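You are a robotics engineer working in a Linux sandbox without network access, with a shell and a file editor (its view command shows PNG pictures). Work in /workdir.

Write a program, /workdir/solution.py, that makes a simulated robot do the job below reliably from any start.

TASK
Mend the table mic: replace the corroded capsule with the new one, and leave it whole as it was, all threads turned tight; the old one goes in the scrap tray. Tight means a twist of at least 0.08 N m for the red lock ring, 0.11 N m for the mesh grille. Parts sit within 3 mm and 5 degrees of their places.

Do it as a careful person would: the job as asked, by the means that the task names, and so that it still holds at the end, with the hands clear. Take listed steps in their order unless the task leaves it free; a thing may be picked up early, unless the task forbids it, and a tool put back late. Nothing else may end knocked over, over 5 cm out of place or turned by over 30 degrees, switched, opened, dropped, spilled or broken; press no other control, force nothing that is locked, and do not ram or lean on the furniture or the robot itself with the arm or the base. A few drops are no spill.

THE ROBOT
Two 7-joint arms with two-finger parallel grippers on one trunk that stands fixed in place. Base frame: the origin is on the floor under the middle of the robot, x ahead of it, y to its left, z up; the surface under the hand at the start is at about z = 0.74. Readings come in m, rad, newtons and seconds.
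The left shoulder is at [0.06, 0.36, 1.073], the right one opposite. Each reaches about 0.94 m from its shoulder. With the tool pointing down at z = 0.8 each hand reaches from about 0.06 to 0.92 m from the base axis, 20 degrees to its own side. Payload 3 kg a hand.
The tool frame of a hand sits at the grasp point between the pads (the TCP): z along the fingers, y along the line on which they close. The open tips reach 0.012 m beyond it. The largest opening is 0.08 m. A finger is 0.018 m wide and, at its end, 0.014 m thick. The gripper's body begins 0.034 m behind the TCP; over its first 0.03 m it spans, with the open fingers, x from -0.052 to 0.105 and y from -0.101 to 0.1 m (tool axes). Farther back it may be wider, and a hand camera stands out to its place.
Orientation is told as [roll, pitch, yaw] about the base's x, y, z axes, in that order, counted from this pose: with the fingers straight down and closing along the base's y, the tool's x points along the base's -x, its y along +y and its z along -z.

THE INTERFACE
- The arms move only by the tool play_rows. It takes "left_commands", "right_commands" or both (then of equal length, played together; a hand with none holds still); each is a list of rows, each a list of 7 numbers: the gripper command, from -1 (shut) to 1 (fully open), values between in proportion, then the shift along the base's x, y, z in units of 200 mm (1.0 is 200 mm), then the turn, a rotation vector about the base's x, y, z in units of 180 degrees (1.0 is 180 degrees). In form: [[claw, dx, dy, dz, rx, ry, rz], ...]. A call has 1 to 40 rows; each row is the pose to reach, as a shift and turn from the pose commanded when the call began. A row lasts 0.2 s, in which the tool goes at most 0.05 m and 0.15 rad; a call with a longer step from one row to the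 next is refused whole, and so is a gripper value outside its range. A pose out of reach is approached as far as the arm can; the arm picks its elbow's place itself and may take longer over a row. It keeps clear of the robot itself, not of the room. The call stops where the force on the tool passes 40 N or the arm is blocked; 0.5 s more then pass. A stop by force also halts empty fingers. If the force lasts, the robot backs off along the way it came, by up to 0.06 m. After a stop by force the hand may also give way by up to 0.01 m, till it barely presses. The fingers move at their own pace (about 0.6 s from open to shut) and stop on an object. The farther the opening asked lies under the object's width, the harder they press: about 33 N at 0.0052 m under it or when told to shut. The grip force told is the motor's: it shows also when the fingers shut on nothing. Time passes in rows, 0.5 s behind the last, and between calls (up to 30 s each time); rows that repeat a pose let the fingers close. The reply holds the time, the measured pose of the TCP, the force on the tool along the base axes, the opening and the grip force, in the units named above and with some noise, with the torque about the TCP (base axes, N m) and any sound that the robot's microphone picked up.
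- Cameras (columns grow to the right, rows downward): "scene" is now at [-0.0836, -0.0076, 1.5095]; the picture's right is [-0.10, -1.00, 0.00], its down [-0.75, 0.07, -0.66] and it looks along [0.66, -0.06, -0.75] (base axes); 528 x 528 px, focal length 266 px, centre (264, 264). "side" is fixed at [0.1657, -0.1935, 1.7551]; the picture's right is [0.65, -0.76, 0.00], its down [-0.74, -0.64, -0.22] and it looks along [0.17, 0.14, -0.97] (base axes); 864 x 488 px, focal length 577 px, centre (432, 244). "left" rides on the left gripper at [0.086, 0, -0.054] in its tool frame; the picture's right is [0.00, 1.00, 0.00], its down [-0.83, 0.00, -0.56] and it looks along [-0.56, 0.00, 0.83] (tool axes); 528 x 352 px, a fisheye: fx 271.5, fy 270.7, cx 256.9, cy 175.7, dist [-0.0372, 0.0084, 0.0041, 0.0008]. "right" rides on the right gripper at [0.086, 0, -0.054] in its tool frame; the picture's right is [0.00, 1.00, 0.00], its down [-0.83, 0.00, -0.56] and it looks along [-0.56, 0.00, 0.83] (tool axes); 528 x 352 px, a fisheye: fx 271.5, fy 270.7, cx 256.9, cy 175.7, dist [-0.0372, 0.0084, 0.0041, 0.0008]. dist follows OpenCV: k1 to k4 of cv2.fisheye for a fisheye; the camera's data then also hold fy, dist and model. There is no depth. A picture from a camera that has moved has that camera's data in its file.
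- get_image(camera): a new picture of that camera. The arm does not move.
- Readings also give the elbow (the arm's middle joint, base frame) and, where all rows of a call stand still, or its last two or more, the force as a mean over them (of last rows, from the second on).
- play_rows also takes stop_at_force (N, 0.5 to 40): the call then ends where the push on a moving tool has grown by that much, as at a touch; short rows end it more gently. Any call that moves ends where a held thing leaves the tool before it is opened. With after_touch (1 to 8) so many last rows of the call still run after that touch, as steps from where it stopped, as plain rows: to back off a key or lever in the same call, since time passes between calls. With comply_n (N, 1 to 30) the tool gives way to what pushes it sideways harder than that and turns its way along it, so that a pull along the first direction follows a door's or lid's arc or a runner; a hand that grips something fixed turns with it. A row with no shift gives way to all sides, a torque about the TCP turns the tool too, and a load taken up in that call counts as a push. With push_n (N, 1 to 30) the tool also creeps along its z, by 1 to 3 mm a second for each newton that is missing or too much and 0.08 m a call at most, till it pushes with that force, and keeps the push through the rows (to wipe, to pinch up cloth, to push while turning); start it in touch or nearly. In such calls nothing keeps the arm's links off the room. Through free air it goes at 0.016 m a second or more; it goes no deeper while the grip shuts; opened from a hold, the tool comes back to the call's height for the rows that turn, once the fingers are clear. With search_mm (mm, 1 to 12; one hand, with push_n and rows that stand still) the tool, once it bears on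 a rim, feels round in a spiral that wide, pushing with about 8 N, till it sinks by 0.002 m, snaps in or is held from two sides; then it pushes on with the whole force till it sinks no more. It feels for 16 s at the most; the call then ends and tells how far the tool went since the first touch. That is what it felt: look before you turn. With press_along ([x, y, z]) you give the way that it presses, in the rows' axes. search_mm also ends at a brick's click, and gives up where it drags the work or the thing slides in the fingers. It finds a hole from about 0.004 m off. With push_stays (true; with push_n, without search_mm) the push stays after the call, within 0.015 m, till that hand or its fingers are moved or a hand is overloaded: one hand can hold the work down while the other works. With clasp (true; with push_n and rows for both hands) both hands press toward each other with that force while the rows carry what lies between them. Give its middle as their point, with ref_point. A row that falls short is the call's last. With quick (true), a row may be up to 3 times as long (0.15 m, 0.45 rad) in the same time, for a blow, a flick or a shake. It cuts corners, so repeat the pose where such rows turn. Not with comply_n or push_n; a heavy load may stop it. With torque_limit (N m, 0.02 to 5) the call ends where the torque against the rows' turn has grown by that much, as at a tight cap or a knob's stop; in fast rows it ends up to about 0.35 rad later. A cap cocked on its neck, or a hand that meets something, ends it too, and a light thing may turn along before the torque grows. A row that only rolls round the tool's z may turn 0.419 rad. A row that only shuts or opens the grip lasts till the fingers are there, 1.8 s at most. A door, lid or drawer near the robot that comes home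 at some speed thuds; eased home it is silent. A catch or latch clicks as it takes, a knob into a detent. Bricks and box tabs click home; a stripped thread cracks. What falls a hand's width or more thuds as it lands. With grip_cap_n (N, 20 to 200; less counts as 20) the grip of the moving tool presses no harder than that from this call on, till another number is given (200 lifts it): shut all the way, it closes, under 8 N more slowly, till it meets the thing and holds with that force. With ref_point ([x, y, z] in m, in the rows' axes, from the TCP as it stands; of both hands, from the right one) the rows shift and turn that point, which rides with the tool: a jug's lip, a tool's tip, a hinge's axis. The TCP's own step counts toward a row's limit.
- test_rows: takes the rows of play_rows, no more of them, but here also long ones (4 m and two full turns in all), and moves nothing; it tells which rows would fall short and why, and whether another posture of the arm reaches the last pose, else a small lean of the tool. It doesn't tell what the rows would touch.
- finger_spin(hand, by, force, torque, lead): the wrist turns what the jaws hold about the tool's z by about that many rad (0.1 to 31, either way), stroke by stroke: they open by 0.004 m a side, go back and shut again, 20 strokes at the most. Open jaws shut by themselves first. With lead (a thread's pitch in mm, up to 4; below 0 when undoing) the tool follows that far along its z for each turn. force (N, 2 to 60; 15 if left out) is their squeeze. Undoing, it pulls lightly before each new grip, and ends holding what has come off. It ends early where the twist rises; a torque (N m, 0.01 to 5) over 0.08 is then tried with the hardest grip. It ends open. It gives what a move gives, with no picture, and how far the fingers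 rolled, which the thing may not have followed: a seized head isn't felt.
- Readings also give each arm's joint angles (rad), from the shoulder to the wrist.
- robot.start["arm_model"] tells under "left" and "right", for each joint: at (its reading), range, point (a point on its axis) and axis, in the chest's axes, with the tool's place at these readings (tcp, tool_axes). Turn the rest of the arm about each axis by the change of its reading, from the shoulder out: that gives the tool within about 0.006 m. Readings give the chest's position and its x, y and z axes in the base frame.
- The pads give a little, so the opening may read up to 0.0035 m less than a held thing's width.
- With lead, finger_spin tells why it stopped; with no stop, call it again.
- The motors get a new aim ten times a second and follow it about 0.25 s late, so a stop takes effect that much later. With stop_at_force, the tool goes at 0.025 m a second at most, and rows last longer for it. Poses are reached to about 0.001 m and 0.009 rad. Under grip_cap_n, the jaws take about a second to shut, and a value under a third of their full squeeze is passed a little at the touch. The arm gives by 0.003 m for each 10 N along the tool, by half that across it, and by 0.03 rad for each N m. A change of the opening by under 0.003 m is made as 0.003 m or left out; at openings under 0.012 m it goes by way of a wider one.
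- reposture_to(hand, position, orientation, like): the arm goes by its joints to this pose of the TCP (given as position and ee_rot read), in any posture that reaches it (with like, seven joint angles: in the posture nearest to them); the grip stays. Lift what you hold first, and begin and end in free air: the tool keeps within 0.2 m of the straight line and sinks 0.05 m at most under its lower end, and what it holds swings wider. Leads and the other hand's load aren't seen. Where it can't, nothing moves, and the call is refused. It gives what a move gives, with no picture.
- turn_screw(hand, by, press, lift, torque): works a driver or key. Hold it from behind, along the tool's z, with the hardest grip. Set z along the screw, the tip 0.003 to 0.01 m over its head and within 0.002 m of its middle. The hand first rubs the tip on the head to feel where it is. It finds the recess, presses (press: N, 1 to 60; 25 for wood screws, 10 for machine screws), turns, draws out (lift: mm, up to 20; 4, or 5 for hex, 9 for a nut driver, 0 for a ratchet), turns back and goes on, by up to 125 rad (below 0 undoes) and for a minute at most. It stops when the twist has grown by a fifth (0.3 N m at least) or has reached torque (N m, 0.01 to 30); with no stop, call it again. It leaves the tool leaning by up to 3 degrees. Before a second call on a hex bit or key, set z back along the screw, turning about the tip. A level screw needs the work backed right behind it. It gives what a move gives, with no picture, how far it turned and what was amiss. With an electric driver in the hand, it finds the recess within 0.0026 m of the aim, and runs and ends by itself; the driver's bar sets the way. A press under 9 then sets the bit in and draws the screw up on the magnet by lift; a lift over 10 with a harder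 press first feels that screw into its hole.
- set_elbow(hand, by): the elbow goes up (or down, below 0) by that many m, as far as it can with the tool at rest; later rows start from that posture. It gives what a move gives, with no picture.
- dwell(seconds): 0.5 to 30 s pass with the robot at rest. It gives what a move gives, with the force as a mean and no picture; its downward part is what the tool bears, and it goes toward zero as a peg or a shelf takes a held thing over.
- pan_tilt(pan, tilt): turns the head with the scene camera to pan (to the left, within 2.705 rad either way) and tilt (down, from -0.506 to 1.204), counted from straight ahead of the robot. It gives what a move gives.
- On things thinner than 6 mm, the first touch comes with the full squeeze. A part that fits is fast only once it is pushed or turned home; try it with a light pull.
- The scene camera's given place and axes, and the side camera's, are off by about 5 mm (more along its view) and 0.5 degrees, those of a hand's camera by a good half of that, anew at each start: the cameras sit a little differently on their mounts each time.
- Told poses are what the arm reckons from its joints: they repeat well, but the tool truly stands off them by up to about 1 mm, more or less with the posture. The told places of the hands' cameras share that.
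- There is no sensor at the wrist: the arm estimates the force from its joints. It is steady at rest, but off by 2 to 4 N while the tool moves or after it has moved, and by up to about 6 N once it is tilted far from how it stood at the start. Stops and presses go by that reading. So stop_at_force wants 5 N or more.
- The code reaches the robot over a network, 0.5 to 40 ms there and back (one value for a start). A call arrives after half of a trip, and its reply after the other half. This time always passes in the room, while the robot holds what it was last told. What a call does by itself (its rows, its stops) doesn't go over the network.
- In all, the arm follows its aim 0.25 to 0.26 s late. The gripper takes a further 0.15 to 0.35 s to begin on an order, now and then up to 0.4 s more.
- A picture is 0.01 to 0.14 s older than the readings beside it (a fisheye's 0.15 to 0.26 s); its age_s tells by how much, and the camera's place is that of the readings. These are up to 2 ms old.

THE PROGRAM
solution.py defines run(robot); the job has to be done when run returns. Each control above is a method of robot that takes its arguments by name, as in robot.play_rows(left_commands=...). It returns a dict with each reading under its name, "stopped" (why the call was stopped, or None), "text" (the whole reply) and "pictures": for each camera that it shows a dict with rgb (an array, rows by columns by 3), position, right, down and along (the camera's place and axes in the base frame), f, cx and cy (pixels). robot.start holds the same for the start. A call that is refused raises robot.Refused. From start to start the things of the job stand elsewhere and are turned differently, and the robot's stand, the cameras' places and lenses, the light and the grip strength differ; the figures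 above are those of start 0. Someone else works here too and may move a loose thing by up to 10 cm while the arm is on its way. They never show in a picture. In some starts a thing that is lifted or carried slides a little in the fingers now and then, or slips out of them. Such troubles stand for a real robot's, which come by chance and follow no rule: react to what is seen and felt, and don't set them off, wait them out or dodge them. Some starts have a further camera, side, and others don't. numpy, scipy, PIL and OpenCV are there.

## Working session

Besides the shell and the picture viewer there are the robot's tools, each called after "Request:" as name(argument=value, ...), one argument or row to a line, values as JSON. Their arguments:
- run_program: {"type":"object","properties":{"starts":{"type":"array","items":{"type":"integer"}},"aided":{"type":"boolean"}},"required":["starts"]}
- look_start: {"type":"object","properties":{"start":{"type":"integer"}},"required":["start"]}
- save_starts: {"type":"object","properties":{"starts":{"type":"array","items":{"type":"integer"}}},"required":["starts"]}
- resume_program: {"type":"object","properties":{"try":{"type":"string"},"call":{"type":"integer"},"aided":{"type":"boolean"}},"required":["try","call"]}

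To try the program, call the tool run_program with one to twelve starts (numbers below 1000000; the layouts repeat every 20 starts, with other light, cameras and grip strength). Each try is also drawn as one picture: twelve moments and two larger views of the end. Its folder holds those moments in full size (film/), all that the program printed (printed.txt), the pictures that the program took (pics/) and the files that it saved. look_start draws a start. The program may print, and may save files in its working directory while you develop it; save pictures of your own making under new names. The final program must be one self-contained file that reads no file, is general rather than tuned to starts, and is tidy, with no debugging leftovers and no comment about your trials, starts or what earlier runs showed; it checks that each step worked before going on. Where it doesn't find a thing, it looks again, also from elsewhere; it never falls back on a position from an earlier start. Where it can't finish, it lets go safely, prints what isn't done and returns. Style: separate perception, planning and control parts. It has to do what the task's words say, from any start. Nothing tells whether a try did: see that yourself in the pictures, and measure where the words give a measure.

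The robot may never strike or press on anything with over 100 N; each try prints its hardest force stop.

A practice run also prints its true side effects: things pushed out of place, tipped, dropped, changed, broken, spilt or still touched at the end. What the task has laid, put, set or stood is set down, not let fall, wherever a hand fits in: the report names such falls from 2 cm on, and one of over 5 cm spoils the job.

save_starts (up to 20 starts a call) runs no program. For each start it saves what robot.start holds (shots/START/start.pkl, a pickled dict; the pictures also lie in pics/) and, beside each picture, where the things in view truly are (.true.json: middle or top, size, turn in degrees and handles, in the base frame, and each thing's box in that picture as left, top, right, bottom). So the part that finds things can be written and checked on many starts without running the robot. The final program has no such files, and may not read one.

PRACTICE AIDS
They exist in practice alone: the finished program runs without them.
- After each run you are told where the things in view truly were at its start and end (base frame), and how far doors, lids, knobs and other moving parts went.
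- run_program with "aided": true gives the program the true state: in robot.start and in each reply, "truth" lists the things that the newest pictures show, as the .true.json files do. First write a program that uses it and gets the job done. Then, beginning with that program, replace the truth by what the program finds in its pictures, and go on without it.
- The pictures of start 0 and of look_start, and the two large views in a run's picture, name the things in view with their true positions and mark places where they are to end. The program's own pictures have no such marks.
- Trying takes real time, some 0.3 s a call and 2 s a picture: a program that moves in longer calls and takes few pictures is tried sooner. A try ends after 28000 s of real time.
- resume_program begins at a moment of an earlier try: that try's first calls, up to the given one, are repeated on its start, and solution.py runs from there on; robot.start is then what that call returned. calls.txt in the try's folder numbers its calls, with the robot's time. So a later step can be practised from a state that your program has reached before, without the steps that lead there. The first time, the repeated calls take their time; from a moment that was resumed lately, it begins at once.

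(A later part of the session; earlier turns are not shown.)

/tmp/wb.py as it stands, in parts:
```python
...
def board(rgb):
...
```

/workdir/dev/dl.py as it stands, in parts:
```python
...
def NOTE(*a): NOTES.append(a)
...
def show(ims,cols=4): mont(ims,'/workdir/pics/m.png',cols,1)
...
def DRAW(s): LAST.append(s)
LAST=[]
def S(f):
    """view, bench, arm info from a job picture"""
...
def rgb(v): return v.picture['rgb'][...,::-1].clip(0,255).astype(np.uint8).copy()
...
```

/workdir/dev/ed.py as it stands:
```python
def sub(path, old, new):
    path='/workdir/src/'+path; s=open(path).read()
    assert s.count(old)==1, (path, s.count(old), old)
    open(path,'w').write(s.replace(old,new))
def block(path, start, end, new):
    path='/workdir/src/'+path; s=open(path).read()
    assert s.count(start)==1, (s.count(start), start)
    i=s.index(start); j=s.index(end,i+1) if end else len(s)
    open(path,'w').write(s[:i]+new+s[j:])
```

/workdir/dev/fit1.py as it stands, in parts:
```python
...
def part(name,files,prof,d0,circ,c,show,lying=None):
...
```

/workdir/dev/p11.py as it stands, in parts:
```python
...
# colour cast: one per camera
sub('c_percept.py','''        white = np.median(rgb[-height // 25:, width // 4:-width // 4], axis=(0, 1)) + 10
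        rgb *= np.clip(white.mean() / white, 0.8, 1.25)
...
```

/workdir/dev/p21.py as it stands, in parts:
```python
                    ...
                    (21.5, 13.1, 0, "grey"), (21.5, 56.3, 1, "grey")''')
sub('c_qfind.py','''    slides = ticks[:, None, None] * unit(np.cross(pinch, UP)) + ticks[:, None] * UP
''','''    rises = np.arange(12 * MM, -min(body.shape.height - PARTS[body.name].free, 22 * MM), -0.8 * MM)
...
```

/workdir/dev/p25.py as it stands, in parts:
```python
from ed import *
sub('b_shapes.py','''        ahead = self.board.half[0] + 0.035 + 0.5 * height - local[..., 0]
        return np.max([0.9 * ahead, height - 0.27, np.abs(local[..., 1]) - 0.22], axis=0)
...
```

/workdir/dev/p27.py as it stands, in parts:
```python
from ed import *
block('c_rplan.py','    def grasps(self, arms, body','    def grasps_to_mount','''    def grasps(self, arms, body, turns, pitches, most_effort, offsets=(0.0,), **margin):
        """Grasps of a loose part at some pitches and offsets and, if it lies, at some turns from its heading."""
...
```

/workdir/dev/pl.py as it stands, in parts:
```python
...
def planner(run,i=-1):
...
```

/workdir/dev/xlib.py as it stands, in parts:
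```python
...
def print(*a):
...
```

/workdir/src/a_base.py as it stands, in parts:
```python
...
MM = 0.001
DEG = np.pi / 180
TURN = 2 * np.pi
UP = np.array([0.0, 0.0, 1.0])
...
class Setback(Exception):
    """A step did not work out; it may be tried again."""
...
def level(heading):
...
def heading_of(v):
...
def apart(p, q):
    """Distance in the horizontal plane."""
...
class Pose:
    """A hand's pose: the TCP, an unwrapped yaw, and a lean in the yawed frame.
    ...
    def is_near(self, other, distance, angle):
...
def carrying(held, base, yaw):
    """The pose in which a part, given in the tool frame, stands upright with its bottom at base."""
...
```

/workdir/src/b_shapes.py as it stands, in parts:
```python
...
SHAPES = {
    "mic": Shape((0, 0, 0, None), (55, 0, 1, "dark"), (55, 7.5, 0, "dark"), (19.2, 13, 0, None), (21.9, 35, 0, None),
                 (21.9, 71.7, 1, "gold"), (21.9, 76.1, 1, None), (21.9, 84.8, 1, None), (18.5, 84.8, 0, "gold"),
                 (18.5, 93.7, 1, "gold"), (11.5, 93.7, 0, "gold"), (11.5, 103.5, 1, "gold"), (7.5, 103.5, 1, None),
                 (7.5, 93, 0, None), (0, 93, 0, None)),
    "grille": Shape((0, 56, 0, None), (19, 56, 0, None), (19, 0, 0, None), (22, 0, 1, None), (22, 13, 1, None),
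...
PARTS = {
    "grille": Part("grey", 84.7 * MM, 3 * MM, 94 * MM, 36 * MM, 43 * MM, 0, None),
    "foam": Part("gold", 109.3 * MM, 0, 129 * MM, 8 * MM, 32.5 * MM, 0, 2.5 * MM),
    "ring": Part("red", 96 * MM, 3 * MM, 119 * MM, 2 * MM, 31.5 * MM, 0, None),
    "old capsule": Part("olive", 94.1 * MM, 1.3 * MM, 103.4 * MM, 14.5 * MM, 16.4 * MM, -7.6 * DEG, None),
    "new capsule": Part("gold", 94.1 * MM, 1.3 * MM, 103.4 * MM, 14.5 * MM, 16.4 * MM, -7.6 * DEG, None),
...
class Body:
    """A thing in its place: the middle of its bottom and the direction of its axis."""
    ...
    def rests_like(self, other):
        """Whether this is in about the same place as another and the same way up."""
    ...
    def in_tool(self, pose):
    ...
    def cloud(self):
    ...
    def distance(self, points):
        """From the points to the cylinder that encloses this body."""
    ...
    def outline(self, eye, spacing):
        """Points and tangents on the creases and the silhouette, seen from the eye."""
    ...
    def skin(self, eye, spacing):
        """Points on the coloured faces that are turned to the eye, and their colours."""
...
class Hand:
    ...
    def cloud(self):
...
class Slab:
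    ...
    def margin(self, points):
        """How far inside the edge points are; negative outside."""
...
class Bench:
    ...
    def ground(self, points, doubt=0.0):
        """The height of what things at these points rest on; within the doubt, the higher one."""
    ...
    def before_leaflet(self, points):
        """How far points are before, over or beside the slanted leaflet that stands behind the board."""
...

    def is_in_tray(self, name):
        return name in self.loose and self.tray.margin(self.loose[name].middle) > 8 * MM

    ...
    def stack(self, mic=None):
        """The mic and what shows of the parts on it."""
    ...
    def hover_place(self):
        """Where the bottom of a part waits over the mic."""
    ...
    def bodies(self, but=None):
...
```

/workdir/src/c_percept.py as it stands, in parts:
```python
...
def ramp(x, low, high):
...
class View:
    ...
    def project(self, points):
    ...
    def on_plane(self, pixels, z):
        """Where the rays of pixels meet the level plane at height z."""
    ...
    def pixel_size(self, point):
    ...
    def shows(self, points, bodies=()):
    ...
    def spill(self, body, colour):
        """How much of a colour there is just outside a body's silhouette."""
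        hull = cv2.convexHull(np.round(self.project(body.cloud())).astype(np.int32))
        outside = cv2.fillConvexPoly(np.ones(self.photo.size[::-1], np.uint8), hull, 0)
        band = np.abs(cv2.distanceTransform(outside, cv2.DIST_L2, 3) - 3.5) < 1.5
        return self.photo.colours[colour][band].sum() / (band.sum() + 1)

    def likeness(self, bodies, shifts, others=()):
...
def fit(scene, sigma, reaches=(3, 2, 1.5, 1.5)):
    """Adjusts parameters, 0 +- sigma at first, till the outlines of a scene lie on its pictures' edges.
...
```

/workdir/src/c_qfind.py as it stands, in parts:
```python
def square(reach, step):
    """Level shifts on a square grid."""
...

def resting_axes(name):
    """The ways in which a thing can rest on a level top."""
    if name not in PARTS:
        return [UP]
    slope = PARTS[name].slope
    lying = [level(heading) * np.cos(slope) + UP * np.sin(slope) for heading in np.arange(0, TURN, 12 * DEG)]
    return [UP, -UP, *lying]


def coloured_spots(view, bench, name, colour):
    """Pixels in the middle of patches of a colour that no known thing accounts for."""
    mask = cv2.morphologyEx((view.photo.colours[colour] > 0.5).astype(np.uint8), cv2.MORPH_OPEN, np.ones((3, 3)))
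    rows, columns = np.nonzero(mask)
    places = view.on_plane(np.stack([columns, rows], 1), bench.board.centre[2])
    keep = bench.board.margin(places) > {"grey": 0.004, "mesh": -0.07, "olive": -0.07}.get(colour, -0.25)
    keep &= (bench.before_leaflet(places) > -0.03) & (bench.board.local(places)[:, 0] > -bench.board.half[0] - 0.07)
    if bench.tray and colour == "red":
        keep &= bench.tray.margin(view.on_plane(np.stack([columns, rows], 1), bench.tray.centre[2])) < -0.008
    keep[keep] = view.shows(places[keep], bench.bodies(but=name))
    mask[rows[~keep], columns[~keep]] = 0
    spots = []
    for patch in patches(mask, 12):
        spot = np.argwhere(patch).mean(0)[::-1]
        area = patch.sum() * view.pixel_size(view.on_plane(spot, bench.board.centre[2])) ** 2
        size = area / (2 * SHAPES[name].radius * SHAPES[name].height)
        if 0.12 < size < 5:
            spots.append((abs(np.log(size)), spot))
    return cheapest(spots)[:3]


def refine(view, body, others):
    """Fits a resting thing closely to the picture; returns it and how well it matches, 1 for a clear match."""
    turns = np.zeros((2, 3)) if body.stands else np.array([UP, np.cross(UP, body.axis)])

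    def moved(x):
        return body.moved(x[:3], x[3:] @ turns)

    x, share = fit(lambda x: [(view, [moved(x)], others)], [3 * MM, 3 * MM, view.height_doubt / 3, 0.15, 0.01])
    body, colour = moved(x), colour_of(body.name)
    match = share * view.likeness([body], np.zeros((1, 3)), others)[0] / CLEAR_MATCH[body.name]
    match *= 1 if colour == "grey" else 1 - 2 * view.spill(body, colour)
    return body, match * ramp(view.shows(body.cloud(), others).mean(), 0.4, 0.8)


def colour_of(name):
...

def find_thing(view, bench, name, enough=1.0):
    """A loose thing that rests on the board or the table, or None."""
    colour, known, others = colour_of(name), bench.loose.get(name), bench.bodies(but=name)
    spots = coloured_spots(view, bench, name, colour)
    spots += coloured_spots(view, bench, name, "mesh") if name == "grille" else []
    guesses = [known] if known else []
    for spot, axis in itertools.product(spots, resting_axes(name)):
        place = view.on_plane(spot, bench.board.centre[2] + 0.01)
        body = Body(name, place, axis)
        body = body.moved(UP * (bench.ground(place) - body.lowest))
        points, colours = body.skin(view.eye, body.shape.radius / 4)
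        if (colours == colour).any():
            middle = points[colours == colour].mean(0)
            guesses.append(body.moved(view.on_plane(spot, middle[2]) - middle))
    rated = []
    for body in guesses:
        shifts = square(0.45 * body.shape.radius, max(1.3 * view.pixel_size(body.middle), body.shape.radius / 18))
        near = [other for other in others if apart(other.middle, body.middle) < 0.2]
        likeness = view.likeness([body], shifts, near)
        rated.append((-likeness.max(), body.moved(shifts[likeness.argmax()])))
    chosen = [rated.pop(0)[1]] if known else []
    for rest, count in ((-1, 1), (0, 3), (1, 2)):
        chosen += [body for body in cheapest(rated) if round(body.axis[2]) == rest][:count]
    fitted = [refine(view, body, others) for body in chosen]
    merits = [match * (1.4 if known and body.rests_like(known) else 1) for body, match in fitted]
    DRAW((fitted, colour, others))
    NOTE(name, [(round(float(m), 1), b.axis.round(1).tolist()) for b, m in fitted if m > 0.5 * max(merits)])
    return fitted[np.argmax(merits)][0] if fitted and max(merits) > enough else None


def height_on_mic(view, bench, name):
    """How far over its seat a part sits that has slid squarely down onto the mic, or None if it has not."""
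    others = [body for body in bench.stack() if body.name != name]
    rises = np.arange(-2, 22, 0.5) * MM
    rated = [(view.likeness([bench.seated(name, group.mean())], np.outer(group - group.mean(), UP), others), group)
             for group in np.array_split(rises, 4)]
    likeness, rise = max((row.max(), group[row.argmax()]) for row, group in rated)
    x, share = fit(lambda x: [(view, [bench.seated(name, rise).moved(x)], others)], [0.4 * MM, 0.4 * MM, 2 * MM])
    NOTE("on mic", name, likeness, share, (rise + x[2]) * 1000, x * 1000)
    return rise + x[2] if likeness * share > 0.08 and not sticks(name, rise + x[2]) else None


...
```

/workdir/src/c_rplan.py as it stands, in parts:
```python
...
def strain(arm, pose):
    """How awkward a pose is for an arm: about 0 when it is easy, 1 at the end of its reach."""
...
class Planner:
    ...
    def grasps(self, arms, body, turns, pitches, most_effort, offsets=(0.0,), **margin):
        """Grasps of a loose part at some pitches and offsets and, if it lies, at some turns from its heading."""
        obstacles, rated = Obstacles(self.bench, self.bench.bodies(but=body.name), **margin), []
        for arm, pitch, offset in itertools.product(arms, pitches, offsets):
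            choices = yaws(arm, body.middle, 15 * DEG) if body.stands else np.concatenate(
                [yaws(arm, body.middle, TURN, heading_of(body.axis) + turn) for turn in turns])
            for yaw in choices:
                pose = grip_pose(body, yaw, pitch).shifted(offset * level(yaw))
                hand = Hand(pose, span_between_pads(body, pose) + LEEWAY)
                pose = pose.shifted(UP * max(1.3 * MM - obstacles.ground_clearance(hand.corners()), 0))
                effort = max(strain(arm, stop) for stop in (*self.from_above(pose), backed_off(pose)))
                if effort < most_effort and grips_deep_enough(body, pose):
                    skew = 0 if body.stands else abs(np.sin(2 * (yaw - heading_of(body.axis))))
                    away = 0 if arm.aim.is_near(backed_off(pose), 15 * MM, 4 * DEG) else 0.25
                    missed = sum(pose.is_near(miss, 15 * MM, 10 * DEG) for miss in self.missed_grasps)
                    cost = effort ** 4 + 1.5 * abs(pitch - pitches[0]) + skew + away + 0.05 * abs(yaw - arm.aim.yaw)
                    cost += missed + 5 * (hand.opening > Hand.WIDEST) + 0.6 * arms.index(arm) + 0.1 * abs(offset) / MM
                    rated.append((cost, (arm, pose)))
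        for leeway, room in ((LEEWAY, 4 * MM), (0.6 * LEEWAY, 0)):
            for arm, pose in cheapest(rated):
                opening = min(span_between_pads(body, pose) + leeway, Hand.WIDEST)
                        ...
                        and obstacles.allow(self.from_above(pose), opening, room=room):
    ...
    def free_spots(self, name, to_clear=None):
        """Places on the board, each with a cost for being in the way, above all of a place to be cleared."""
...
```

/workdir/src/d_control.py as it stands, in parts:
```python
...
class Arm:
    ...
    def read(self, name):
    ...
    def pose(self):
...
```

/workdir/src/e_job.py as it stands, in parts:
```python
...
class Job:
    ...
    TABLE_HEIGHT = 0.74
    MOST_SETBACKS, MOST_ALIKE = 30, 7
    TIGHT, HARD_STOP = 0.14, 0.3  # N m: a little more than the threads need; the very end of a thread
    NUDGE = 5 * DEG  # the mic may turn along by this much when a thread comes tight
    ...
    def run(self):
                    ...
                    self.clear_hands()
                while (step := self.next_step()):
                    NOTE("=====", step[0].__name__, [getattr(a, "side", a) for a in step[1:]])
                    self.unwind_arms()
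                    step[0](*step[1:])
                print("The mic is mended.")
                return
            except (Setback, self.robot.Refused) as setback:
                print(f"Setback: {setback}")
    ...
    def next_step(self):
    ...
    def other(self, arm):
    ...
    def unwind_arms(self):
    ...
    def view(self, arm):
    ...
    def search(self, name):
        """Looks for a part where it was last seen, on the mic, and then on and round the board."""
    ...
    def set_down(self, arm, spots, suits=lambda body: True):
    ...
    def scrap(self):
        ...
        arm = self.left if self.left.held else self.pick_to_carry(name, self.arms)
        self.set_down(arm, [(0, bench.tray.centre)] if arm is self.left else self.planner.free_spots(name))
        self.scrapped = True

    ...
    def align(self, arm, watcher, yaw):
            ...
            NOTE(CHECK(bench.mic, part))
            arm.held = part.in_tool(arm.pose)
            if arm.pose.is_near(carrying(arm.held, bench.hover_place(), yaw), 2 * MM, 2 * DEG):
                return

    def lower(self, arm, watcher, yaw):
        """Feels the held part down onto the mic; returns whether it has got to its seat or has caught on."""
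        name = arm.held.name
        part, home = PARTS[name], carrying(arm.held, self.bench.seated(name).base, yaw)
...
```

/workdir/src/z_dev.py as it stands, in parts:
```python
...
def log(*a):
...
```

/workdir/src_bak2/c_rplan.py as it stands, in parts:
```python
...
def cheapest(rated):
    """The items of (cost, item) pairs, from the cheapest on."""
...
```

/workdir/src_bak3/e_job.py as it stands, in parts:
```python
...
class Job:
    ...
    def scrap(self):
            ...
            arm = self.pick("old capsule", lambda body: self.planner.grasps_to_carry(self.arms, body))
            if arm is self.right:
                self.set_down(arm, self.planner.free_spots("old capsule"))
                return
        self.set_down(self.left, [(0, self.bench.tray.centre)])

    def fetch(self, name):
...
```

```bash
cd /workdir/dev; cat > p29.py <<'E'
from ed import *
# --- perception of leaning parts
block('c_qfind.py','def resting_axes(name)','def coloured_spots','''def resting_axes(name, leaning=False):
    """The ways in which a thing can rest on a level top, or else lean on something."""
    if name not in PARTS:
        return [UP]
    slopes, step = (np.arange(-70, 71, 20) * DEG, 20 * DEG) if leaning else ([PARTS[name].slope], 12 * DEG)
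    return [UP, -UP] + [level(heading) * np.cos(slope) + UP * np.sin(slope)
                        for slope in slopes for heading in np.arange(0, TURN, step / np.cos(slope))]


''')
sub('c_qfind.py','''    keep[keep] = view.shows(places[keep], bench.bodies(but=name))
''','''    keep[keep] = view.shows(places[keep], [body for other, body in bench.loose.items() if other != name])
    over_foot = view.on_plane(np.stack([columns, rows], 1), bench.board.centre[2] + 14 * MM)
    keep[keep] = view.shows(over_foot[keep], bench.stack())
''')
sub('c_qfind.py','''def refine(view, body, others):
    """Fits a resting thing closely to the picture; returns it and how well it matches, 1 for a clear match."""
    turns = np.zeros((2, 3)) if body.stands else np.array([UP, np.cross(UP, body.axis)])

    def moved(x):
        return body.moved(x[:3], x[3:] @ turns)

    x, share = fit(lambda x: [(view, [moved(x)], others)], [3 * MM, 3 * MM, view.height_doubt / 3, 0.15, 0.01])
''','''def refine(view, body, others, leaning):
    """Fits a resting thing closely to the picture; returns it and how well it matches, 1 for a clear match."""
    across = level(heading_of(body.axis) + np.pi / 2)
    turns = np.array([np.cross(body.axis, across) if leaning else UP, across])
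    doubts = [1.5 * MM, 0.15, 0.15] if leaning else [view.height_doubt / 3, 0.15, 0.01]

    def moved(x):
        turned = body.moved(x[:3], x[3:] @ turns if leaning or not body.stands else np.zeros(3))
        return turned.moved(UP * (body.lowest + x[2] - turned.lowest))

    x, share = fit(lambda x: [(view, [moved(x)], others)], [3 * MM, 3 * MM, *doubts])
''')
sub('c_qfind.py','''def find_thing(view, bench, name, enough=1.0):
    """A loose thing that rests on the board or the table, or None."""
''','''def find_thing(view, bench, name, enough=1.0, leaning=False):
    """A loose thing that rests on the board or the table, level or else leaning, or None."""
''')
sub('c_qfind.py','''    for spot, axis in itertools.product(spots, resting_axes(name)):
''','''    for spot, axis in itertools.product(spots, resting_axes(name, leaning)):
''')
sub('c_qfind.py','''        body = body.moved(UP * (bench.ground(place) - body.lowest))
''','''        body = body.moved(UP * (bench.ground(place, -12 * MM * leaning) - body.lowest))
''')
sub('c_qfind.py','''    fitted = [refine(view, body, others) for body in chosen]
''','''    fitted = [refine(view, body, others, leaning) for body in chosen]
''')
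sub('c_qfind.py','''def height_on_mic(view, bench, name):
''','''def find_part(view, bench, name, enough=1.0):
    """A loose part, however it has come to rest, or None."""
    return find_thing(view, bench, name, enough) or find_thing(view, bench, name, 1.2 * enough, leaning=True)


def height_on_mic(view, bench, name):
''')
E
python3 p29.py; grep -n "find_thing" ../src/e_job.py
cat > t15.py <<'E'
"""leaning fit on logged pictures against the truth"""
from dl import *
import re,time
TN={'ring':'red lock','old capsule':'corroded','new capsule':'new caps','foam':'foam','grille':'grille'}
def one(job):
    run,p,name=job
    v,B=S(f'{run}/{p}'); t=[t for t in v.truth or [] if TN[name] in t['name'] and 'tilt' in t]
    B.loose.pop(name,None); out=[]
    t0=time.process_time()
    for leaning in (False,True):
        LAST.clear(); b=find_thing(v,B,name,0.0,leaning); m=max([m for _,m in LAST[-1][0]],default=0)
        out.append((b,m))
    return job,(np.array(t[0]['centre']),t[0]['tilt']) if t else None,[(None if b is None else (b.middle,b.axis),m) for b,m in out],v.eye,time.process_time()-t0
if __name__=='__main__':
    cases=[('044_start3000','ring'),('044_start3004','ring'),('044_start3005','old capsule'),('044_start3006','old capsule'),('044_start3007','ring'),('044_start3008','ring'),('044_start3009','foam')]
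    jobs=[]
    for run,name in cases:
        L=open(f'/workdir/runs/{run}/log.txt').read().split('\n')
        i0=[i for i,l in enumerate(L) if l.startswith('INJECT '+name)][0]
        if run in('044_start3004','044_start3007','044_start3008'): i0=[i for i,l in enumerate(L) if "put_on ['ring']" in l][0]
        jobs+=[(run,re.search(r'x\d+',l)[0],name) for l in L[i0:] if ' pic x' in l][:(8 if run[-1] in '4678' else 14)]
    from multiprocessing import Pool
    with Pool(2) as p: R=p.map(one,jobs,2)
    for job,t,out,eye,cpu in R:
        if max(m for _,m in out)<0.3: continue
        s=f'{job[0][-4:]} {job[1]} '+(f'd{np.linalg.norm(t[0]-eye):.2f} tilt {t[1]:3d}' if t else 'unseen')
        for b,m in out: s+=f' | {m:.1f} '+(f'{((b[0]-t[0])*1000).round().astype(int).tolist()} t{np.degrees(np.arccos(b[1][2])):.0f}' if b and t else '')
        print(s,f'{cpu:.1f}s')
E
python3 t15.py
```

```text
165:                found = find_thing(view, bench, name)
191:            body = view and find_thing(view, bench, name)
213:                    if name not in (*bench.mounted, *bench.loose) and (body := find_thing(view, bench, name)):
321:            if view and (body := find_thing(view, bench, name, enough=0.7)):
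349:            body = find_thing(self.look(arm), bench, name)
400:        found = find_thing(self.view(arm), bench, body.name)
3000 x024 d0.22 tilt  39 | 0.6 [-1, 1, -1] t0 | 2.3 [-1, 1, 0] t40 1.6s
3000 x025 d0.23 tilt  39 | 1.0 [0, 1, 1] t90 | 2.7 [-2, 0, 0] t40 0.9s
3000 x026 d0.20 tilt  39 | 0.9 [-2, 0, -1] t180 | 2.6 [-1, 0, 0] t38 1.1s
3000 x027 d0.28 tilt  39 | 1.3 [-108, -339, -8] t90 | 1.0 [-105, -333, -7] t82 1.1s
3000 x028 d0.28 tilt  39 | 0.8 [-1, 1, -8] t0 | 2.3 [-1, 1, 0] t41 1.0s
3000 x029 d0.23 tilt  39 | 0.8 [0, 2, -8] t180 | 2.4 [-1, 1, 0] t39 1.6s
3000 x030 d0.23 tilt  39 | 0.7 [-1, 1, -8] t0 | 2.4 [-1, 0, 0] t40 0.9s
3000 x031 d0.23 tilt  39 | 0.8 [-2, -1, -8] t180 | 2.4 [-1, 1, 0] t40 0.9s
3000 x032 d0.28 tilt  39 | 1.1 [-2, -1, -8] t180 | 2.2 [-1, 1, 0] t40 0.8s
3000 x033 d0.23 tilt  39 | 0.4 [-100, -295, -8] t90 | 1.3 [-103, -301, -7] t80 1.1s
3000 x034 d0.23 tilt  39 | 0.7 [-1, 1, -8] t0 | 2.4 [-1, 1, 0] t39 1.0s
3000 x035 d0.23 tilt  39 | 0.7 [-2, -1, -8] t180 | 2.3 [-1, 1, 1] t40 1.0s
3000 x036 d0.31 tilt  39 | 0.9 [0, 1, -1] t0 | 2.2 [0, 1, 0] t40 1.4s
3004 x054 d0.23 tilt  32 | 0.5 [-2, 1, -7] t0 | 0.8 [-1, 1, -2] t19 1.3s
3004 x055 d0.23 tilt  32 | 0.4 [-2, 2, -7] t0 | 0.4 [-3, 4, -2] t19 1.0s
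3004 x056 d0.23 tilt  32 | 1.1 [-3, 0, -7] t0 | 0.8 [-3, 0, -3] t163 1.0s
3004 x058 d0.23 tilt  32 | 0.4 [-2, 1, -7] t0 | 0.8 [-1, 1, -2] t21 1.3s
3004 x059 d0.23 tilt  32 | 0.5 [-2, 2, -7] t0 | 0.5 [-3, 4, -3] t18 1.0s
3004 x060 d0.23 tilt  32 | 1.1 [-3, 0, -7] t0 | 0.8 [-3, -1, -3] t164 0.9s
3005 x028 d0.40 tilt  69 | 0.4 [-30, -1, 6] t98 | 0.6 [-39, -2, 14] t143 1.7s
3005 x030 d0.36 tilt  69 | 0.6 [10, -3, -3] t98 | 0.7 [5, -2, -1] t105 1.1s
3005 x031 d0.29 tilt  69 | 0.4 [7, 0, 3] t0 | 0.4 [-64, -136, 9] t62 1.1s
3005 x032 d0.29 tilt  69 | 0.3 [-3, 6, 3] t0 | 0.4 [2, -4, 5] t137 1.5s
3005 x034 d0.29 tilt  69 | 0.3 [9, 0, 4] t180 | 0.4 [-65, -135, 9] t63 1.1s
3005 x036 d0.36 tilt  69 | 0.6 [0, 6, -3] t98 | 0.7 [-2, 1, 3] t45 0.6s
3005 x037 d0.50 tilt  69 | 0.4 [-370, 184, -3] t98 | 0.4 [-372, 180, 2] t119 1.5s
3005 x041 d0.65 tilt  69 | 0.3 [-372, 51, -3] t98 | 0.4 [-382, 53, 3] t41 1.4s
3006 x028 d0.21 tilt 108 | 0.9 [0, 0, -2] t98 | 1.3 [0, -2, 0] t107 1.3s
3006 x029 d0.21 tilt 108 | 1.0 [-2, -4, -2] t98 | 1.0 [-2, -4, -2] t97 1.4s
3006 x030 d0.18 tilt 108 | 0.9 [0, -4, -2] t98 | 1.7 [-1, -2, 1] t107 1.4s
3006 x031 d0.29 tilt 108 | 1.3 [0, -1, -2] t98 | 1.3 [-1, -1, -2] t100 1.5s
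3006 x032 d0.22 tilt 108 | 1.2 [-1, -1, -2] t98 | 1.3 [-1, -2, -1] t103 1.3s
3006 x033 d0.15 tilt 108 | 1.0 [-5, 4, 6] t98 | 0.9 [-5, 4, 7] t104 2.4s
3006 x034 d0.14 tilt 108 | 0.9 [-2, 3, -2] t98 | 1.4 [-1, 2, 1] t108 1.9s
3006 x035 d0.21 tilt 108 | 1.3 [-1, -1, -2] t98 | 0.8 [-109, -225, -5] t44 1.4s
3007 x043 d0.14 tilt  29 | 0.6 [-3, 0, 2] t90 | 1.8 [1, 0, -1] t30 1.1s
3007 x044 d0.23 tilt  29 | 1.4 [3, 0, -7] t0 | 2.8 [0, 0, -2] t20 1.1s
3007 x045 d0.14 tilt  29 | 0.5 [-2, 0, 2] t90 | 1.8 [2, 0, 0] t31 1.2s
3007 x046 d0.24 tilt  29 | 1.4 [3, 0, -7] t0 | 2.9 [1, 0, -2] t22 1.5s
3007 x047 d0.14 tilt  29 | 0.6 [-2, -1, 2] t90 | 1.8 [1, 0, 0] t30 1.2s
3007 x048 d0.24 tilt  29 | 1.3 [3, 0, -7] t0 | 2.9 [1, 0, -2] t22 1.1s
3007 x049 d0.14 tilt  29 | 0.6 [-3, -1, 2] t90 | 1.9 [1, 0, 0] t29 1.1s
3007 x050 d0.23 tilt  29 | 1.4 [2, 0, -7] t0 | 2.9 [0, 0, -2] t20 1.1s
3008 x059 d0.38 tilt  35 | 0.3 [-6, 2, 1] t90 | 0.3 [2, 1, -2] t25 1.2s
3008 x061 d0.14 tilt  35 | 0.7 [-2, 2, 1] t90 | 2.0 [0, 2, 0] t36 1.1s
3008 x062 d0.24 tilt  35 | 1.2 [-1, 2, -8] t0 | 2.6 [0, 2, -3] t20 1.3s
3008 x063 d0.15 tilt  35 | 0.7 [-2, 1, 1] t90 | 1.9 [1, 2, 0] t36 1.1s
3008 x064 d0.24 tilt  35 | 0.9 [-1, 2, -8] t0 | 2.7 [0, 2, -4] t19 1.4s
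3008 x065 d0.24 tilt  35 | 1.3 [3, 6, -8] t0 | 2.6 [0, 4, -3] t23 1.3s
3009 x020 d0.43 tilt  19 | 1.3 [5, -2, -4] t90 | 1.3 [9, -2, -4] t3 0.6s
3009 x022 d0.39 tilt  19 | 1.1 [0, -1, -3] t90 | 1.5 [1, -1, -1] t20 0.6s
3009 x023 d0.29 tilt  19 | 0.7 [5, -1, -5] t0 | 1.6 [-3, -1, 0] t25 0.7s
3009 x024 d0.29 tilt  19 | 0.6 [-1, -1, -3] t90 | 1.4 [-1, -1, -1] t18 0.7s
3009 x025 d0.29 tilt  19 | 0.7 [-1, -1, -3] t90 | 1.3 [-2, 0, 0] t18 0.7s
3009 x026 d0.30 tilt  19 | 0.7 [4, -2, -5] t0 | 1.8 [-3, 0, 0] t24 0.7s
3009 x027 d0.24 tilt  19 | 0.5 [-1, 1, -3] t90 | 1.5 [-2, -1, 0] t21 0.9s
3009 x028 d0.24 tilt  19 | 0.7 [1, 0, -3] t90 | 1.5 [-2, -1, -1] t20 0.9s
3009 x029 d0.24 tilt  19 | 0.7 [1, -3, -3] t90 | 1.4 [-2, 0, -1] t20 0.9s
3009 x030 d0.34 tilt  19 | 0.9 [-1, 0, -4] t90 | 1.5 [-1, 0, -1] t19 0.6s
3009 x031 d0.24 tilt  19 | 0.5 [3, -2, -3] t90 | 1.5 [-2, -1, 0] t20 0.9s
3009 x032 d0.24 tilt  19 | 0.5 [1, 1, -3] t90 | 1.5 [-2, 0, 0] t22 0.8s
3009 x033 d0.24 tilt  19 | 0.5 [1, 0, -3] t90 | 1.5 [-2, -1, -1] t20 0.9s
```

```bash
cd /workdir/dev; cat > t16.py <<'E'
from dl import *
from t15 import TN
ims=[]
for run,p,name in [('044_start3004','x054','ring'),('044_start3004','x055','ring'),('044_start3004','x056','ring'),('044_start3004','x057','ring'),('044_start3005','x055','old capsule'),('044_start3005','x057','old capsule'),('044_start3005','x030','old capsule'),('044_start3005','x031','old capsule')]:
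    v,B=S(f'{run}/{p}'); t=[t for t in v.truth if TN[name] in t['name'] and 'tilt' in t][0]; B.loose.pop(name,None)
    LAST.clear(); find_thing(v,B,name,0,True); fitted=LAST[-1][0]; c=np.array(t['centre'])
    near=[f for f in fitted if apart(f[0].middle,c)<0.03]
    uv=v.project(c); k=250/(0.09/v.pixel_size(c)); M=np.array([[k,0,125-k*uv[0]],[0,k,125-k*uv[1]]])
    im=cv2.warpAffine(rgb(v),M,(250,250),flags=cv2.INTER_CUBIC)
    if near:
        b,m=max(near,key=lambda f:f[1]); others=B.bodies(but=name)
        for q in v.project(v.outline(b,[b]+others)[0]): cv2.circle(im,tuple(np.round(M@[*q,1]).astype(int).tolist()),1,(0,255,0),-1)
        print(p,round(m,2),b.axis,'shown',v.shows(b.cloud(),others).mean().round(2),'spill',v.spill(b,colour_of(name)).round(2))
    else: print(p,'no candidate',len(fitted))
    ims+=[im,cv2.cvtColor((255*cv2.warpAffine(v.photo.colours[colour_of(name)],M,(250,250))).astype(np.uint8),cv2.COLOR_GRAY2BGR)]
show(ims,4)
E
python3 t16.py
```

```text
x054 0.8 [-0.33  0.03  0.94] shown 1.0 spill 0.33
x055 0.39 [-0.21 -0.24  0.95] shown 0.94 spill 0.38
x056 0.78 [-0.15 -0.25 -0.96] shown 0.9 spill 0.11
x057 0.29 [ 0.94 -0.28 -0.2 ] shown 1.0 spill 0.0
x055 no candidate 6
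x057 no candidate 6
x030 0.69 [ 0.94 -0.2  -0.26] shown 1.0 spill 0.0
x031 no candidate 6
```

View /workdir/pics/m.png

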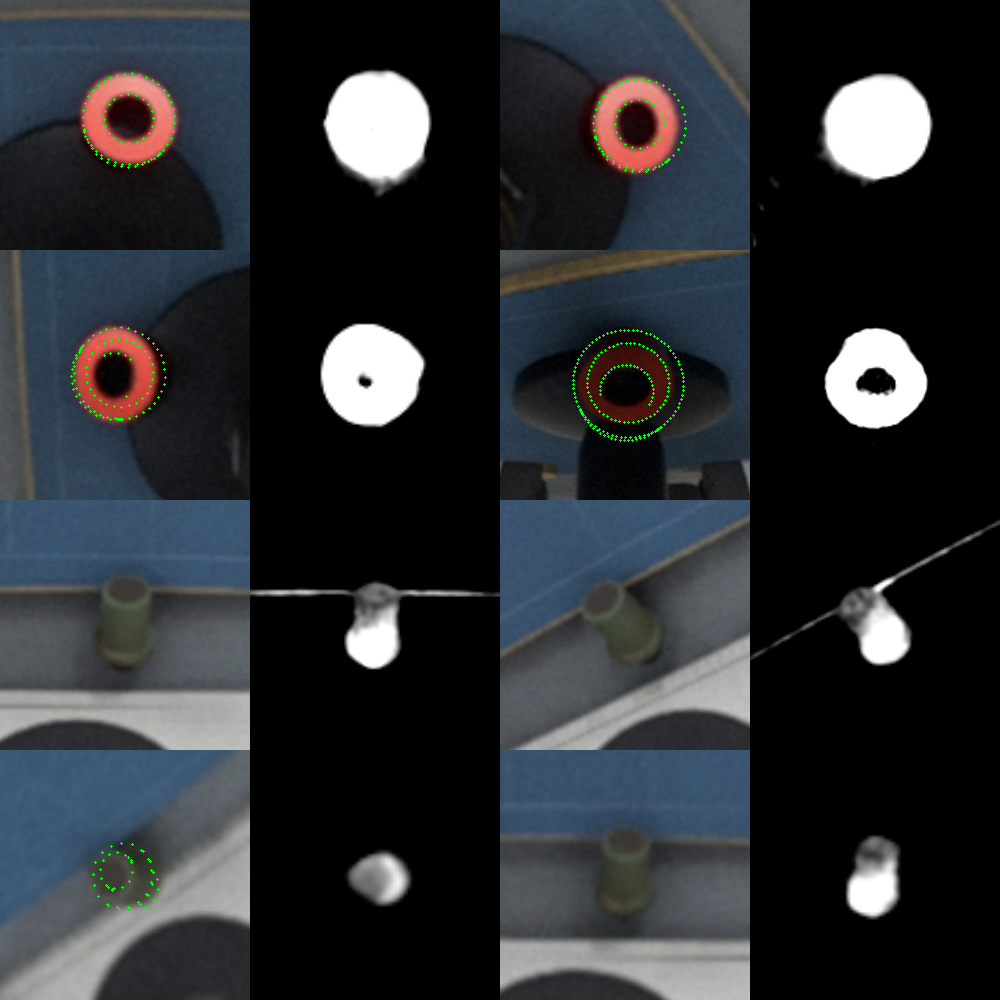

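```bash
cd /workdir/dev; cat > t17.py <<'E'
from dl import *
ims=[]
for p in ('x055','x031'):
    v,B=S(f'044_start3005/{p}'); name='old capsule'; B.loose.pop(name,None)
    im=rgb(v); m=cv2.cvtColor((255*v.photo.colours['olive']).astype(np.uint8),cv2.COLOR_GRAY2BGR)
    for s in coloured_spots(v,B,name,'olive'):
        cv2.circle(m,tuple(np.round(s).astype(int).tolist()),6,(0,0,255),2)
    ims+=[im,m]
show(ims,2)
E
python3 t17.py
```

```text
(no output)
```

View /workdir/pics/m.png

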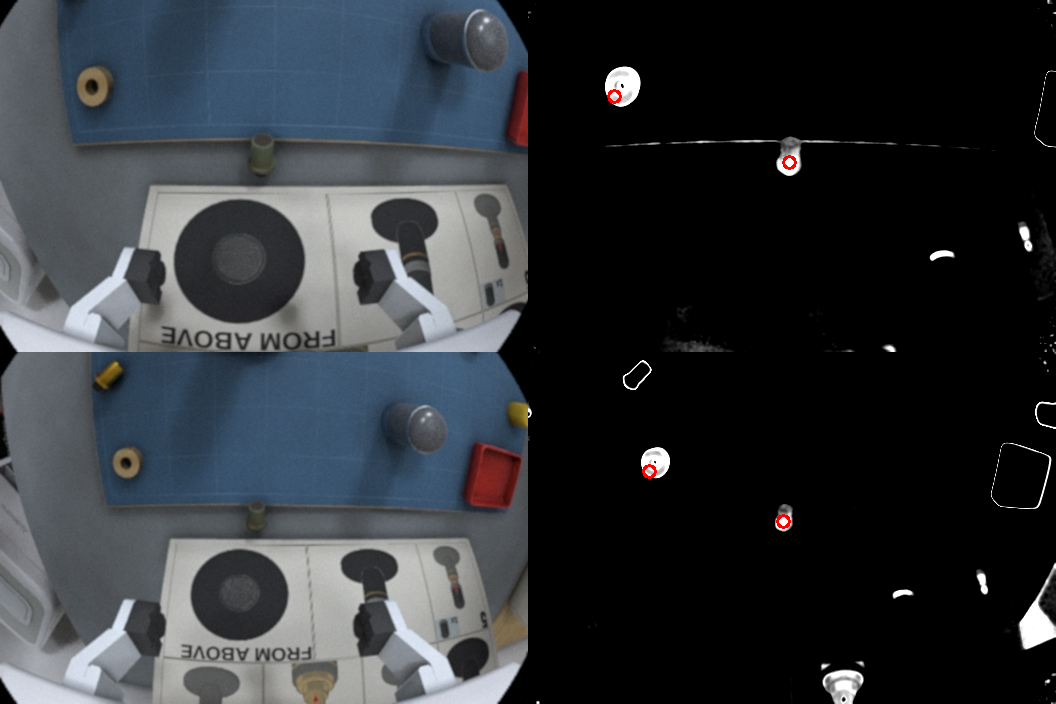

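```bash
cd /workdir/dev; cat > p30.py <<'E'
from ed import *
block('c_qfind.py','def find_thing(view','def height_on_mic','''def snapped(view, guess, others):
    """A guess moved to where it best explains the picture, after a cost for how little it does."""
    radius = guess.shape.radius
    shifts = square(0.45 * radius, max(1.3 * view.pixel_size(guess.middle), radius / 18))
    likeness = view.likeness([guess], shifts, [other for other in others if apart(other.middle, guess.middle) < 0.2])
    return -likeness.max(), guess.moved(shifts[likeness.argmax()])


def guesses_at(view, bench, name, spot, leaning):
    """The likeliest ways in which a thing may rest, level or else leaning, if its colour shows at a pixel."""
    place, rated = view.on_plane(spot, bench.board.centre[2] + 0.01), []
    if leaning and not bench.offers_prop(place, name):
        return []
    for axis in resting_axes(name, leaning):
        body = Body(name, place, axis)
        body = body.moved(UP * (bench.ground(place, -12 * MM * leaning) - body.lowest))
        points, colours = body.skin(view.eye, body.shape.radius / 4)
        if (colours == colour_of(name)).any():
            middle = points[colours == colour_of(name)].mean(0)
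            rated.append(snapped(view, body.moved(view.on_plane(spot, middle[2]) - middle), bench.bodies(but=name)))
    kinds = [[body for body in cheapest(rated) if round(body.axis[2]) == rest] for rest in (-1, 0, 1)]
    return kinds[0][:1] + kinds[1][:3] + kinds[2][:2]


def find_thing(view, bench, name, enough=1.0):
    """A loose thing that rests on the board or the table, or None. It is taken to lean only if that fits far better."""
    known, others = bench.loose.get(name), bench.bodies(but=name)
    spots = coloured_spots(view, bench, name, colour_of(name))
    spots += coloured_spots(view, bench, name, "mesh") if name == "grille" else []
    found, best = None, enough
    for leaning in (False, True):
        guesses = [snapped(view, known, others)[1]] if known and not leaning else []
        guesses += [guess for spot in spots for guess in guesses_at(view, bench, name, spot, leaning)]
        fitted = [refine(view, guess, others, leaning) for guess in guesses]
        DRAW((fitted, leaning, others))
        NOTE(name, leaning, [(round(float(m), 1), b.axis.round(1).tolist()) for b, m in fitted if m > 0.6 * best][:4])
        for body, match in fitted:
            merit = match * (1.4 if known and body.rests_like(known) else 1) / (1.3 if leaning else 1)
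            if merit > best:
                found, best = body, merit
        if name not in PARTS or any(match > 1.7 for _, match in fitted):
            break
    return found


''')
sub('b_shapes.py','''    def is_in_tray(self, name):
''','''    def offers_prop(self, place, name):
        """Whether there is anything near a place that a part could lean on."""
        gaps = [abs(self.board.margin(place)), self.before_leaflet(place)]
        gaps += [body.distance(place) for body in self.bodies(but=name)]
        gaps += [-self.tray.margin(place)] if self.tray else []
        return min(gaps) < SHAPES[name].radius + SHAPES[name].height / 2

    def is_in_tray(self, name):
''')
sub('c_percept.py','''        """How much of a colour there is just outside a body's silhouette."""
''','''        """How much of a colour there is just outside a body's silhouette, but for its faint glow on dark ground."""
''')
sub('c_percept.py','''        return self.photo.colours[colour][band].sum() / (band.sum() + 1)
''','''        light = self.photo.image.sum(2)
        bright = ramp(light[band] / (light[outside == 0].sum() + 1) * (outside == 0).sum(), 0.25, 0.5)
        return self.photo.colours[colour][band] @ bright / (band.sum() + 1)
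''')
# --- job
sub('e_job.py','''            arm.held = part.in_tool(arm.pose)
            if arm.pose.is_near(carrying(arm.held, bench.hover_place(), yaw), 2 * MM, 2 * DEG):
                return
''','''            arm.held = part.in_tool(arm.pose)
            goal = carrying(arm.held, bench.hover_place(), yaw)
            if not arm.pose.is_near(goal, 15 * MM, 12 * DEG):
                raise Setback(f"the {part.name} does not sit in the hand as it was taken")
            if arm.pose.is_near(goal, 2 * MM, 2 * DEG):
                return
''')
sub('e_job.py','''        self.set_down(arm, [(0, bench.tray.centre)] if arm is self.left else self.planner.free_spots(name))
''','''        if arm is self.right:
            self.set_down(arm, self.planner.free_spots(name), lambda body: strain(self.left, Pose(body.middle, 0)) < 0.75)
            raise Setback(f"the {name} had to be moved for the left hand")
        self.set_down(arm, [(0, bench.tray.centre)])
''')
sub('e_job.py','''                while (step := self.next_step()):
                    NOTE("=====", step[0].__name__, [getattr(a, "side", a) for a in step[1:]])
                    self.unwind_arms()
                    step[0](*step[1:])
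                print("The mic is mended.")
                return
''','''                for step, *arguments in itertools.islice(iter(self.next_step, None), self.MOST_STEPS):
                    NOTE("=====", step.__name__, [getattr(a, "side", a) for a in arguments])
                    self.unwind_arms()
                    step(*arguments)
                if self.next_step():
                    raise Setback("the job is going round in circles")
                print("The mic is mended.")
                return
''')
sub('e_job.py','''    MOST_SETBACKS, MOST_ALIKE = 30, 7
''','''    MOST_STEPS, MOST_SETBACKS, MOST_ALIKE = 40, 30, 7
''')
sub('c_rplan.py','''                    skew = 0 if body.stands else abs(np.sin(2 * (yaw - heading_of(body.axis))))
''','''                    skew = np.sin(2 * np.arccos(min(abs(pose.axes[:, 1] @ body.axis), 1)))
''')
E
python3 p30.py
cat > t15.py <<'E'
"""leaning fit on logged pictures against the truth"""
from dl import *
import re,time
TN={'ring':'red lock','old capsule':'corroded','new capsule':'new caps','foam':'foam','grille':'grille'}
def one(job):
    run,p,name=job
    v,B=S(f'{run}/{p}'); t=[t for t in v.truth or [] if TN[name] in t['name'] and 'tilt' in t]
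    B.loose.pop(name,None); t0=time.process_time()
    LAST.clear(); b=find_thing(v,B,name,0.7); m=[max([m for _,m in l[0]],default=0) for l in LAST]
    return job,(np.array(t[0]['centre']),t[0]['tilt']) if t else None,b and (b.middle,b.axis),m,v.eye,time.process_time()-t0
if __name__=='__main__':
    cases=[('044_start3000','ring'),('044_start3004','ring'),('044_start3005','old capsule'),('044_start3006','old capsule'),('044_start3007','ring'),('044_start3008','ring'),('044_start3009','foam')]
    jobs=[]
    for run,name in cases:
        L=open(f'/workdir/runs/{run}/log.txt').read().split('\n')
        i0=[i for i,l in enumerate(L) if l.startswith('INJECT '+name)][0]
        if run in('044_start3004','044_start3007','044_start3008'): i0=[i for i,l in enumerate(L) if "put_on ['ring']" in l][0]
        if run[-1]=='5': jobs+=[(run,f'x{k:03d}',name) for k in (31,32,34,55,56,57,59)]
        else: jobs+=[(run,re.search(r'x\d+',l)[0],name) for l in L[i0:] if ' pic x' in l][:(8 if run[-1] in '46' else 5)]
    from multiprocessing import Pool
    with Pool(2) as p: R=p.map(one,jobs,2)
    for job,t,b,m,eye,cpu in R:
        s=f'{job[0][-4:]} {job[1]} '+(f'd{np.linalg.norm(t[0]-eye):.2f} tilt {t[1]:3d}' if t else 'unseen')
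        print(s,np.round(m,1),f'{((b[0]-t[0])*1000).round().astype(int).tolist()} t{np.degrees(np.arccos(b[1][2])):.0f}' if b and t else '',f'{cpu:.1f}s')
E
python3 t15.py
```

```text
3000 x024 d0.22 tilt  39 [0.6 2.3] [-1, 1, 0] t40 2.1s
3000 x025 d0.23 tilt  39 [1.  2.7] [-2, 0, 0] t40 1.0s
3000 x026 d0.20 tilt  39 [1.  2.6] [-1, 0, 0] t38 1.1s
3000 x027 d0.28 tilt  39 [ 1.3 -0.3] [-108, -339, -8] t90 0.9s
3000 x028 d0.28 tilt  39 [0.8 2.3] [-1, 1, 0] t41 0.9s
3004 x053 d0.14 tilt  32 [0.2 0.3]  2.2s
3004 x054 d0.23 tilt  32 [1.9] [-2, 1, -7] t0 0.4s
3004 x055 d0.23 tilt  32 [1.5 1.6] [-2, 2, -7] t0 0.9s
3004 x056 d0.23 tilt  32 [1.4 1.7] [-3, 0, -7] t0 1.0s
3004 x057 d0.14 tilt  32 [0.3 0.5]  2.3s
3004 x058 d0.23 tilt  32 [1.9] [-2, 1, -7] t0 0.4s
3004 x059 d0.23 tilt  32 [1.5 1.9] [-2, 2, -7] t0 0.9s
3004 x060 d0.23 tilt  32 [1.5 1.5] [-3, 0, -7] t0 0.9s
3005 x031 d0.29 tilt  69 [0.5 0.9] [2, 0, 0] t67 1.4s
3005 x032 d0.29 tilt  69 [0.5 0.8]  1.1s
3005 x034 d0.29 tilt  69 [0.6 0.9]  1.3s
3005 x055 d0.21 tilt  69 [0.5 0.8]  1.5s
3005 x056 d0.22 tilt  69 [0.4 0.7]  0.8s
3005 x057 d0.21 tilt  69 [0.4 0.8]  1.5s
3005 x059 d0.21 tilt  69 [0.5 0.9]  1.5s
3006 x028 d0.21 tilt 108 [0.9 1.3] [0, -2, 0] t107 1.5s
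3006 x029 d0.21 tilt 108 [1. 1.] [-2, -4, -2] t98 1.1s
3006 x030 d0.18 tilt 108 [0.9 1.7] [-1, -2, 1] t107 1.2s
3006 x031 d0.29 tilt 108 [1.3 1.3] [0, -1, -2] t98 1.5s
3006 x032 d0.22 tilt 108 [1.2 1.3] [-1, -1, -2] t98 1.1s
3006 x033 d0.15 tilt 108 [1.  0.9] [-5, 4, 6] t98 1.9s
3006 x034 d0.14 tilt 108 [0.9 1.4] [-1, 2, 1] t108 1.6s
3006 x035 d0.21 tilt 108 [1.3 1.1] [-1, -1, -2] t98 1.2s
3007 x043 d0.14 tilt  29 [0.6 1.8] [1, 0, -1] t30 1.2s
3007 x044 d0.23 tilt  29 [1.4 2.9] [0, 0, -2] t20 1.3s
3007 x045 d0.14 tilt  29 [0.5 1.8] [2, 0, 0] t31 1.2s
3007 x046 d0.24 tilt  29 [1.4 2.9] [1, 0, -2] t22 1.5s
3007 x047 d0.14 tilt  29 [0.6 1.8] [1, 0, 0] t30 1.2s
3008 x058 unseen [0. 0.]  1.9s
3008 x059 d0.38 tilt  35 [0.3 0. ]  1.3s
3008 x060 d0.33 tilt  35 [ 0.1 -0. ]  1.2s
3008 x061 d0.14 tilt  35 [0.7 2. ] [0, 2, 0] t36 1.1s
3008 x062 d0.24 tilt  35 [1.2 2.6] [0, 2, -3] t20 1.7s
3009 x020 d0.43 tilt  19 [1.3 1.3] [5, -2, -4] t90 0.6s
3009 x021 d0.28 tilt  19 [0.1 0.1]  0.6s
3009 x022 d0.39 tilt  19 [1.1 1.5] [1, -1, -1] t20 0.6s
3009 x023 d0.29 tilt  19 [0.7 1.6] [-3, -1, 0] t25 0.7s
3009 x024 d0.29 tilt  19 [0.6 1.4] [-1, -1, -1] t18 0.7s
```

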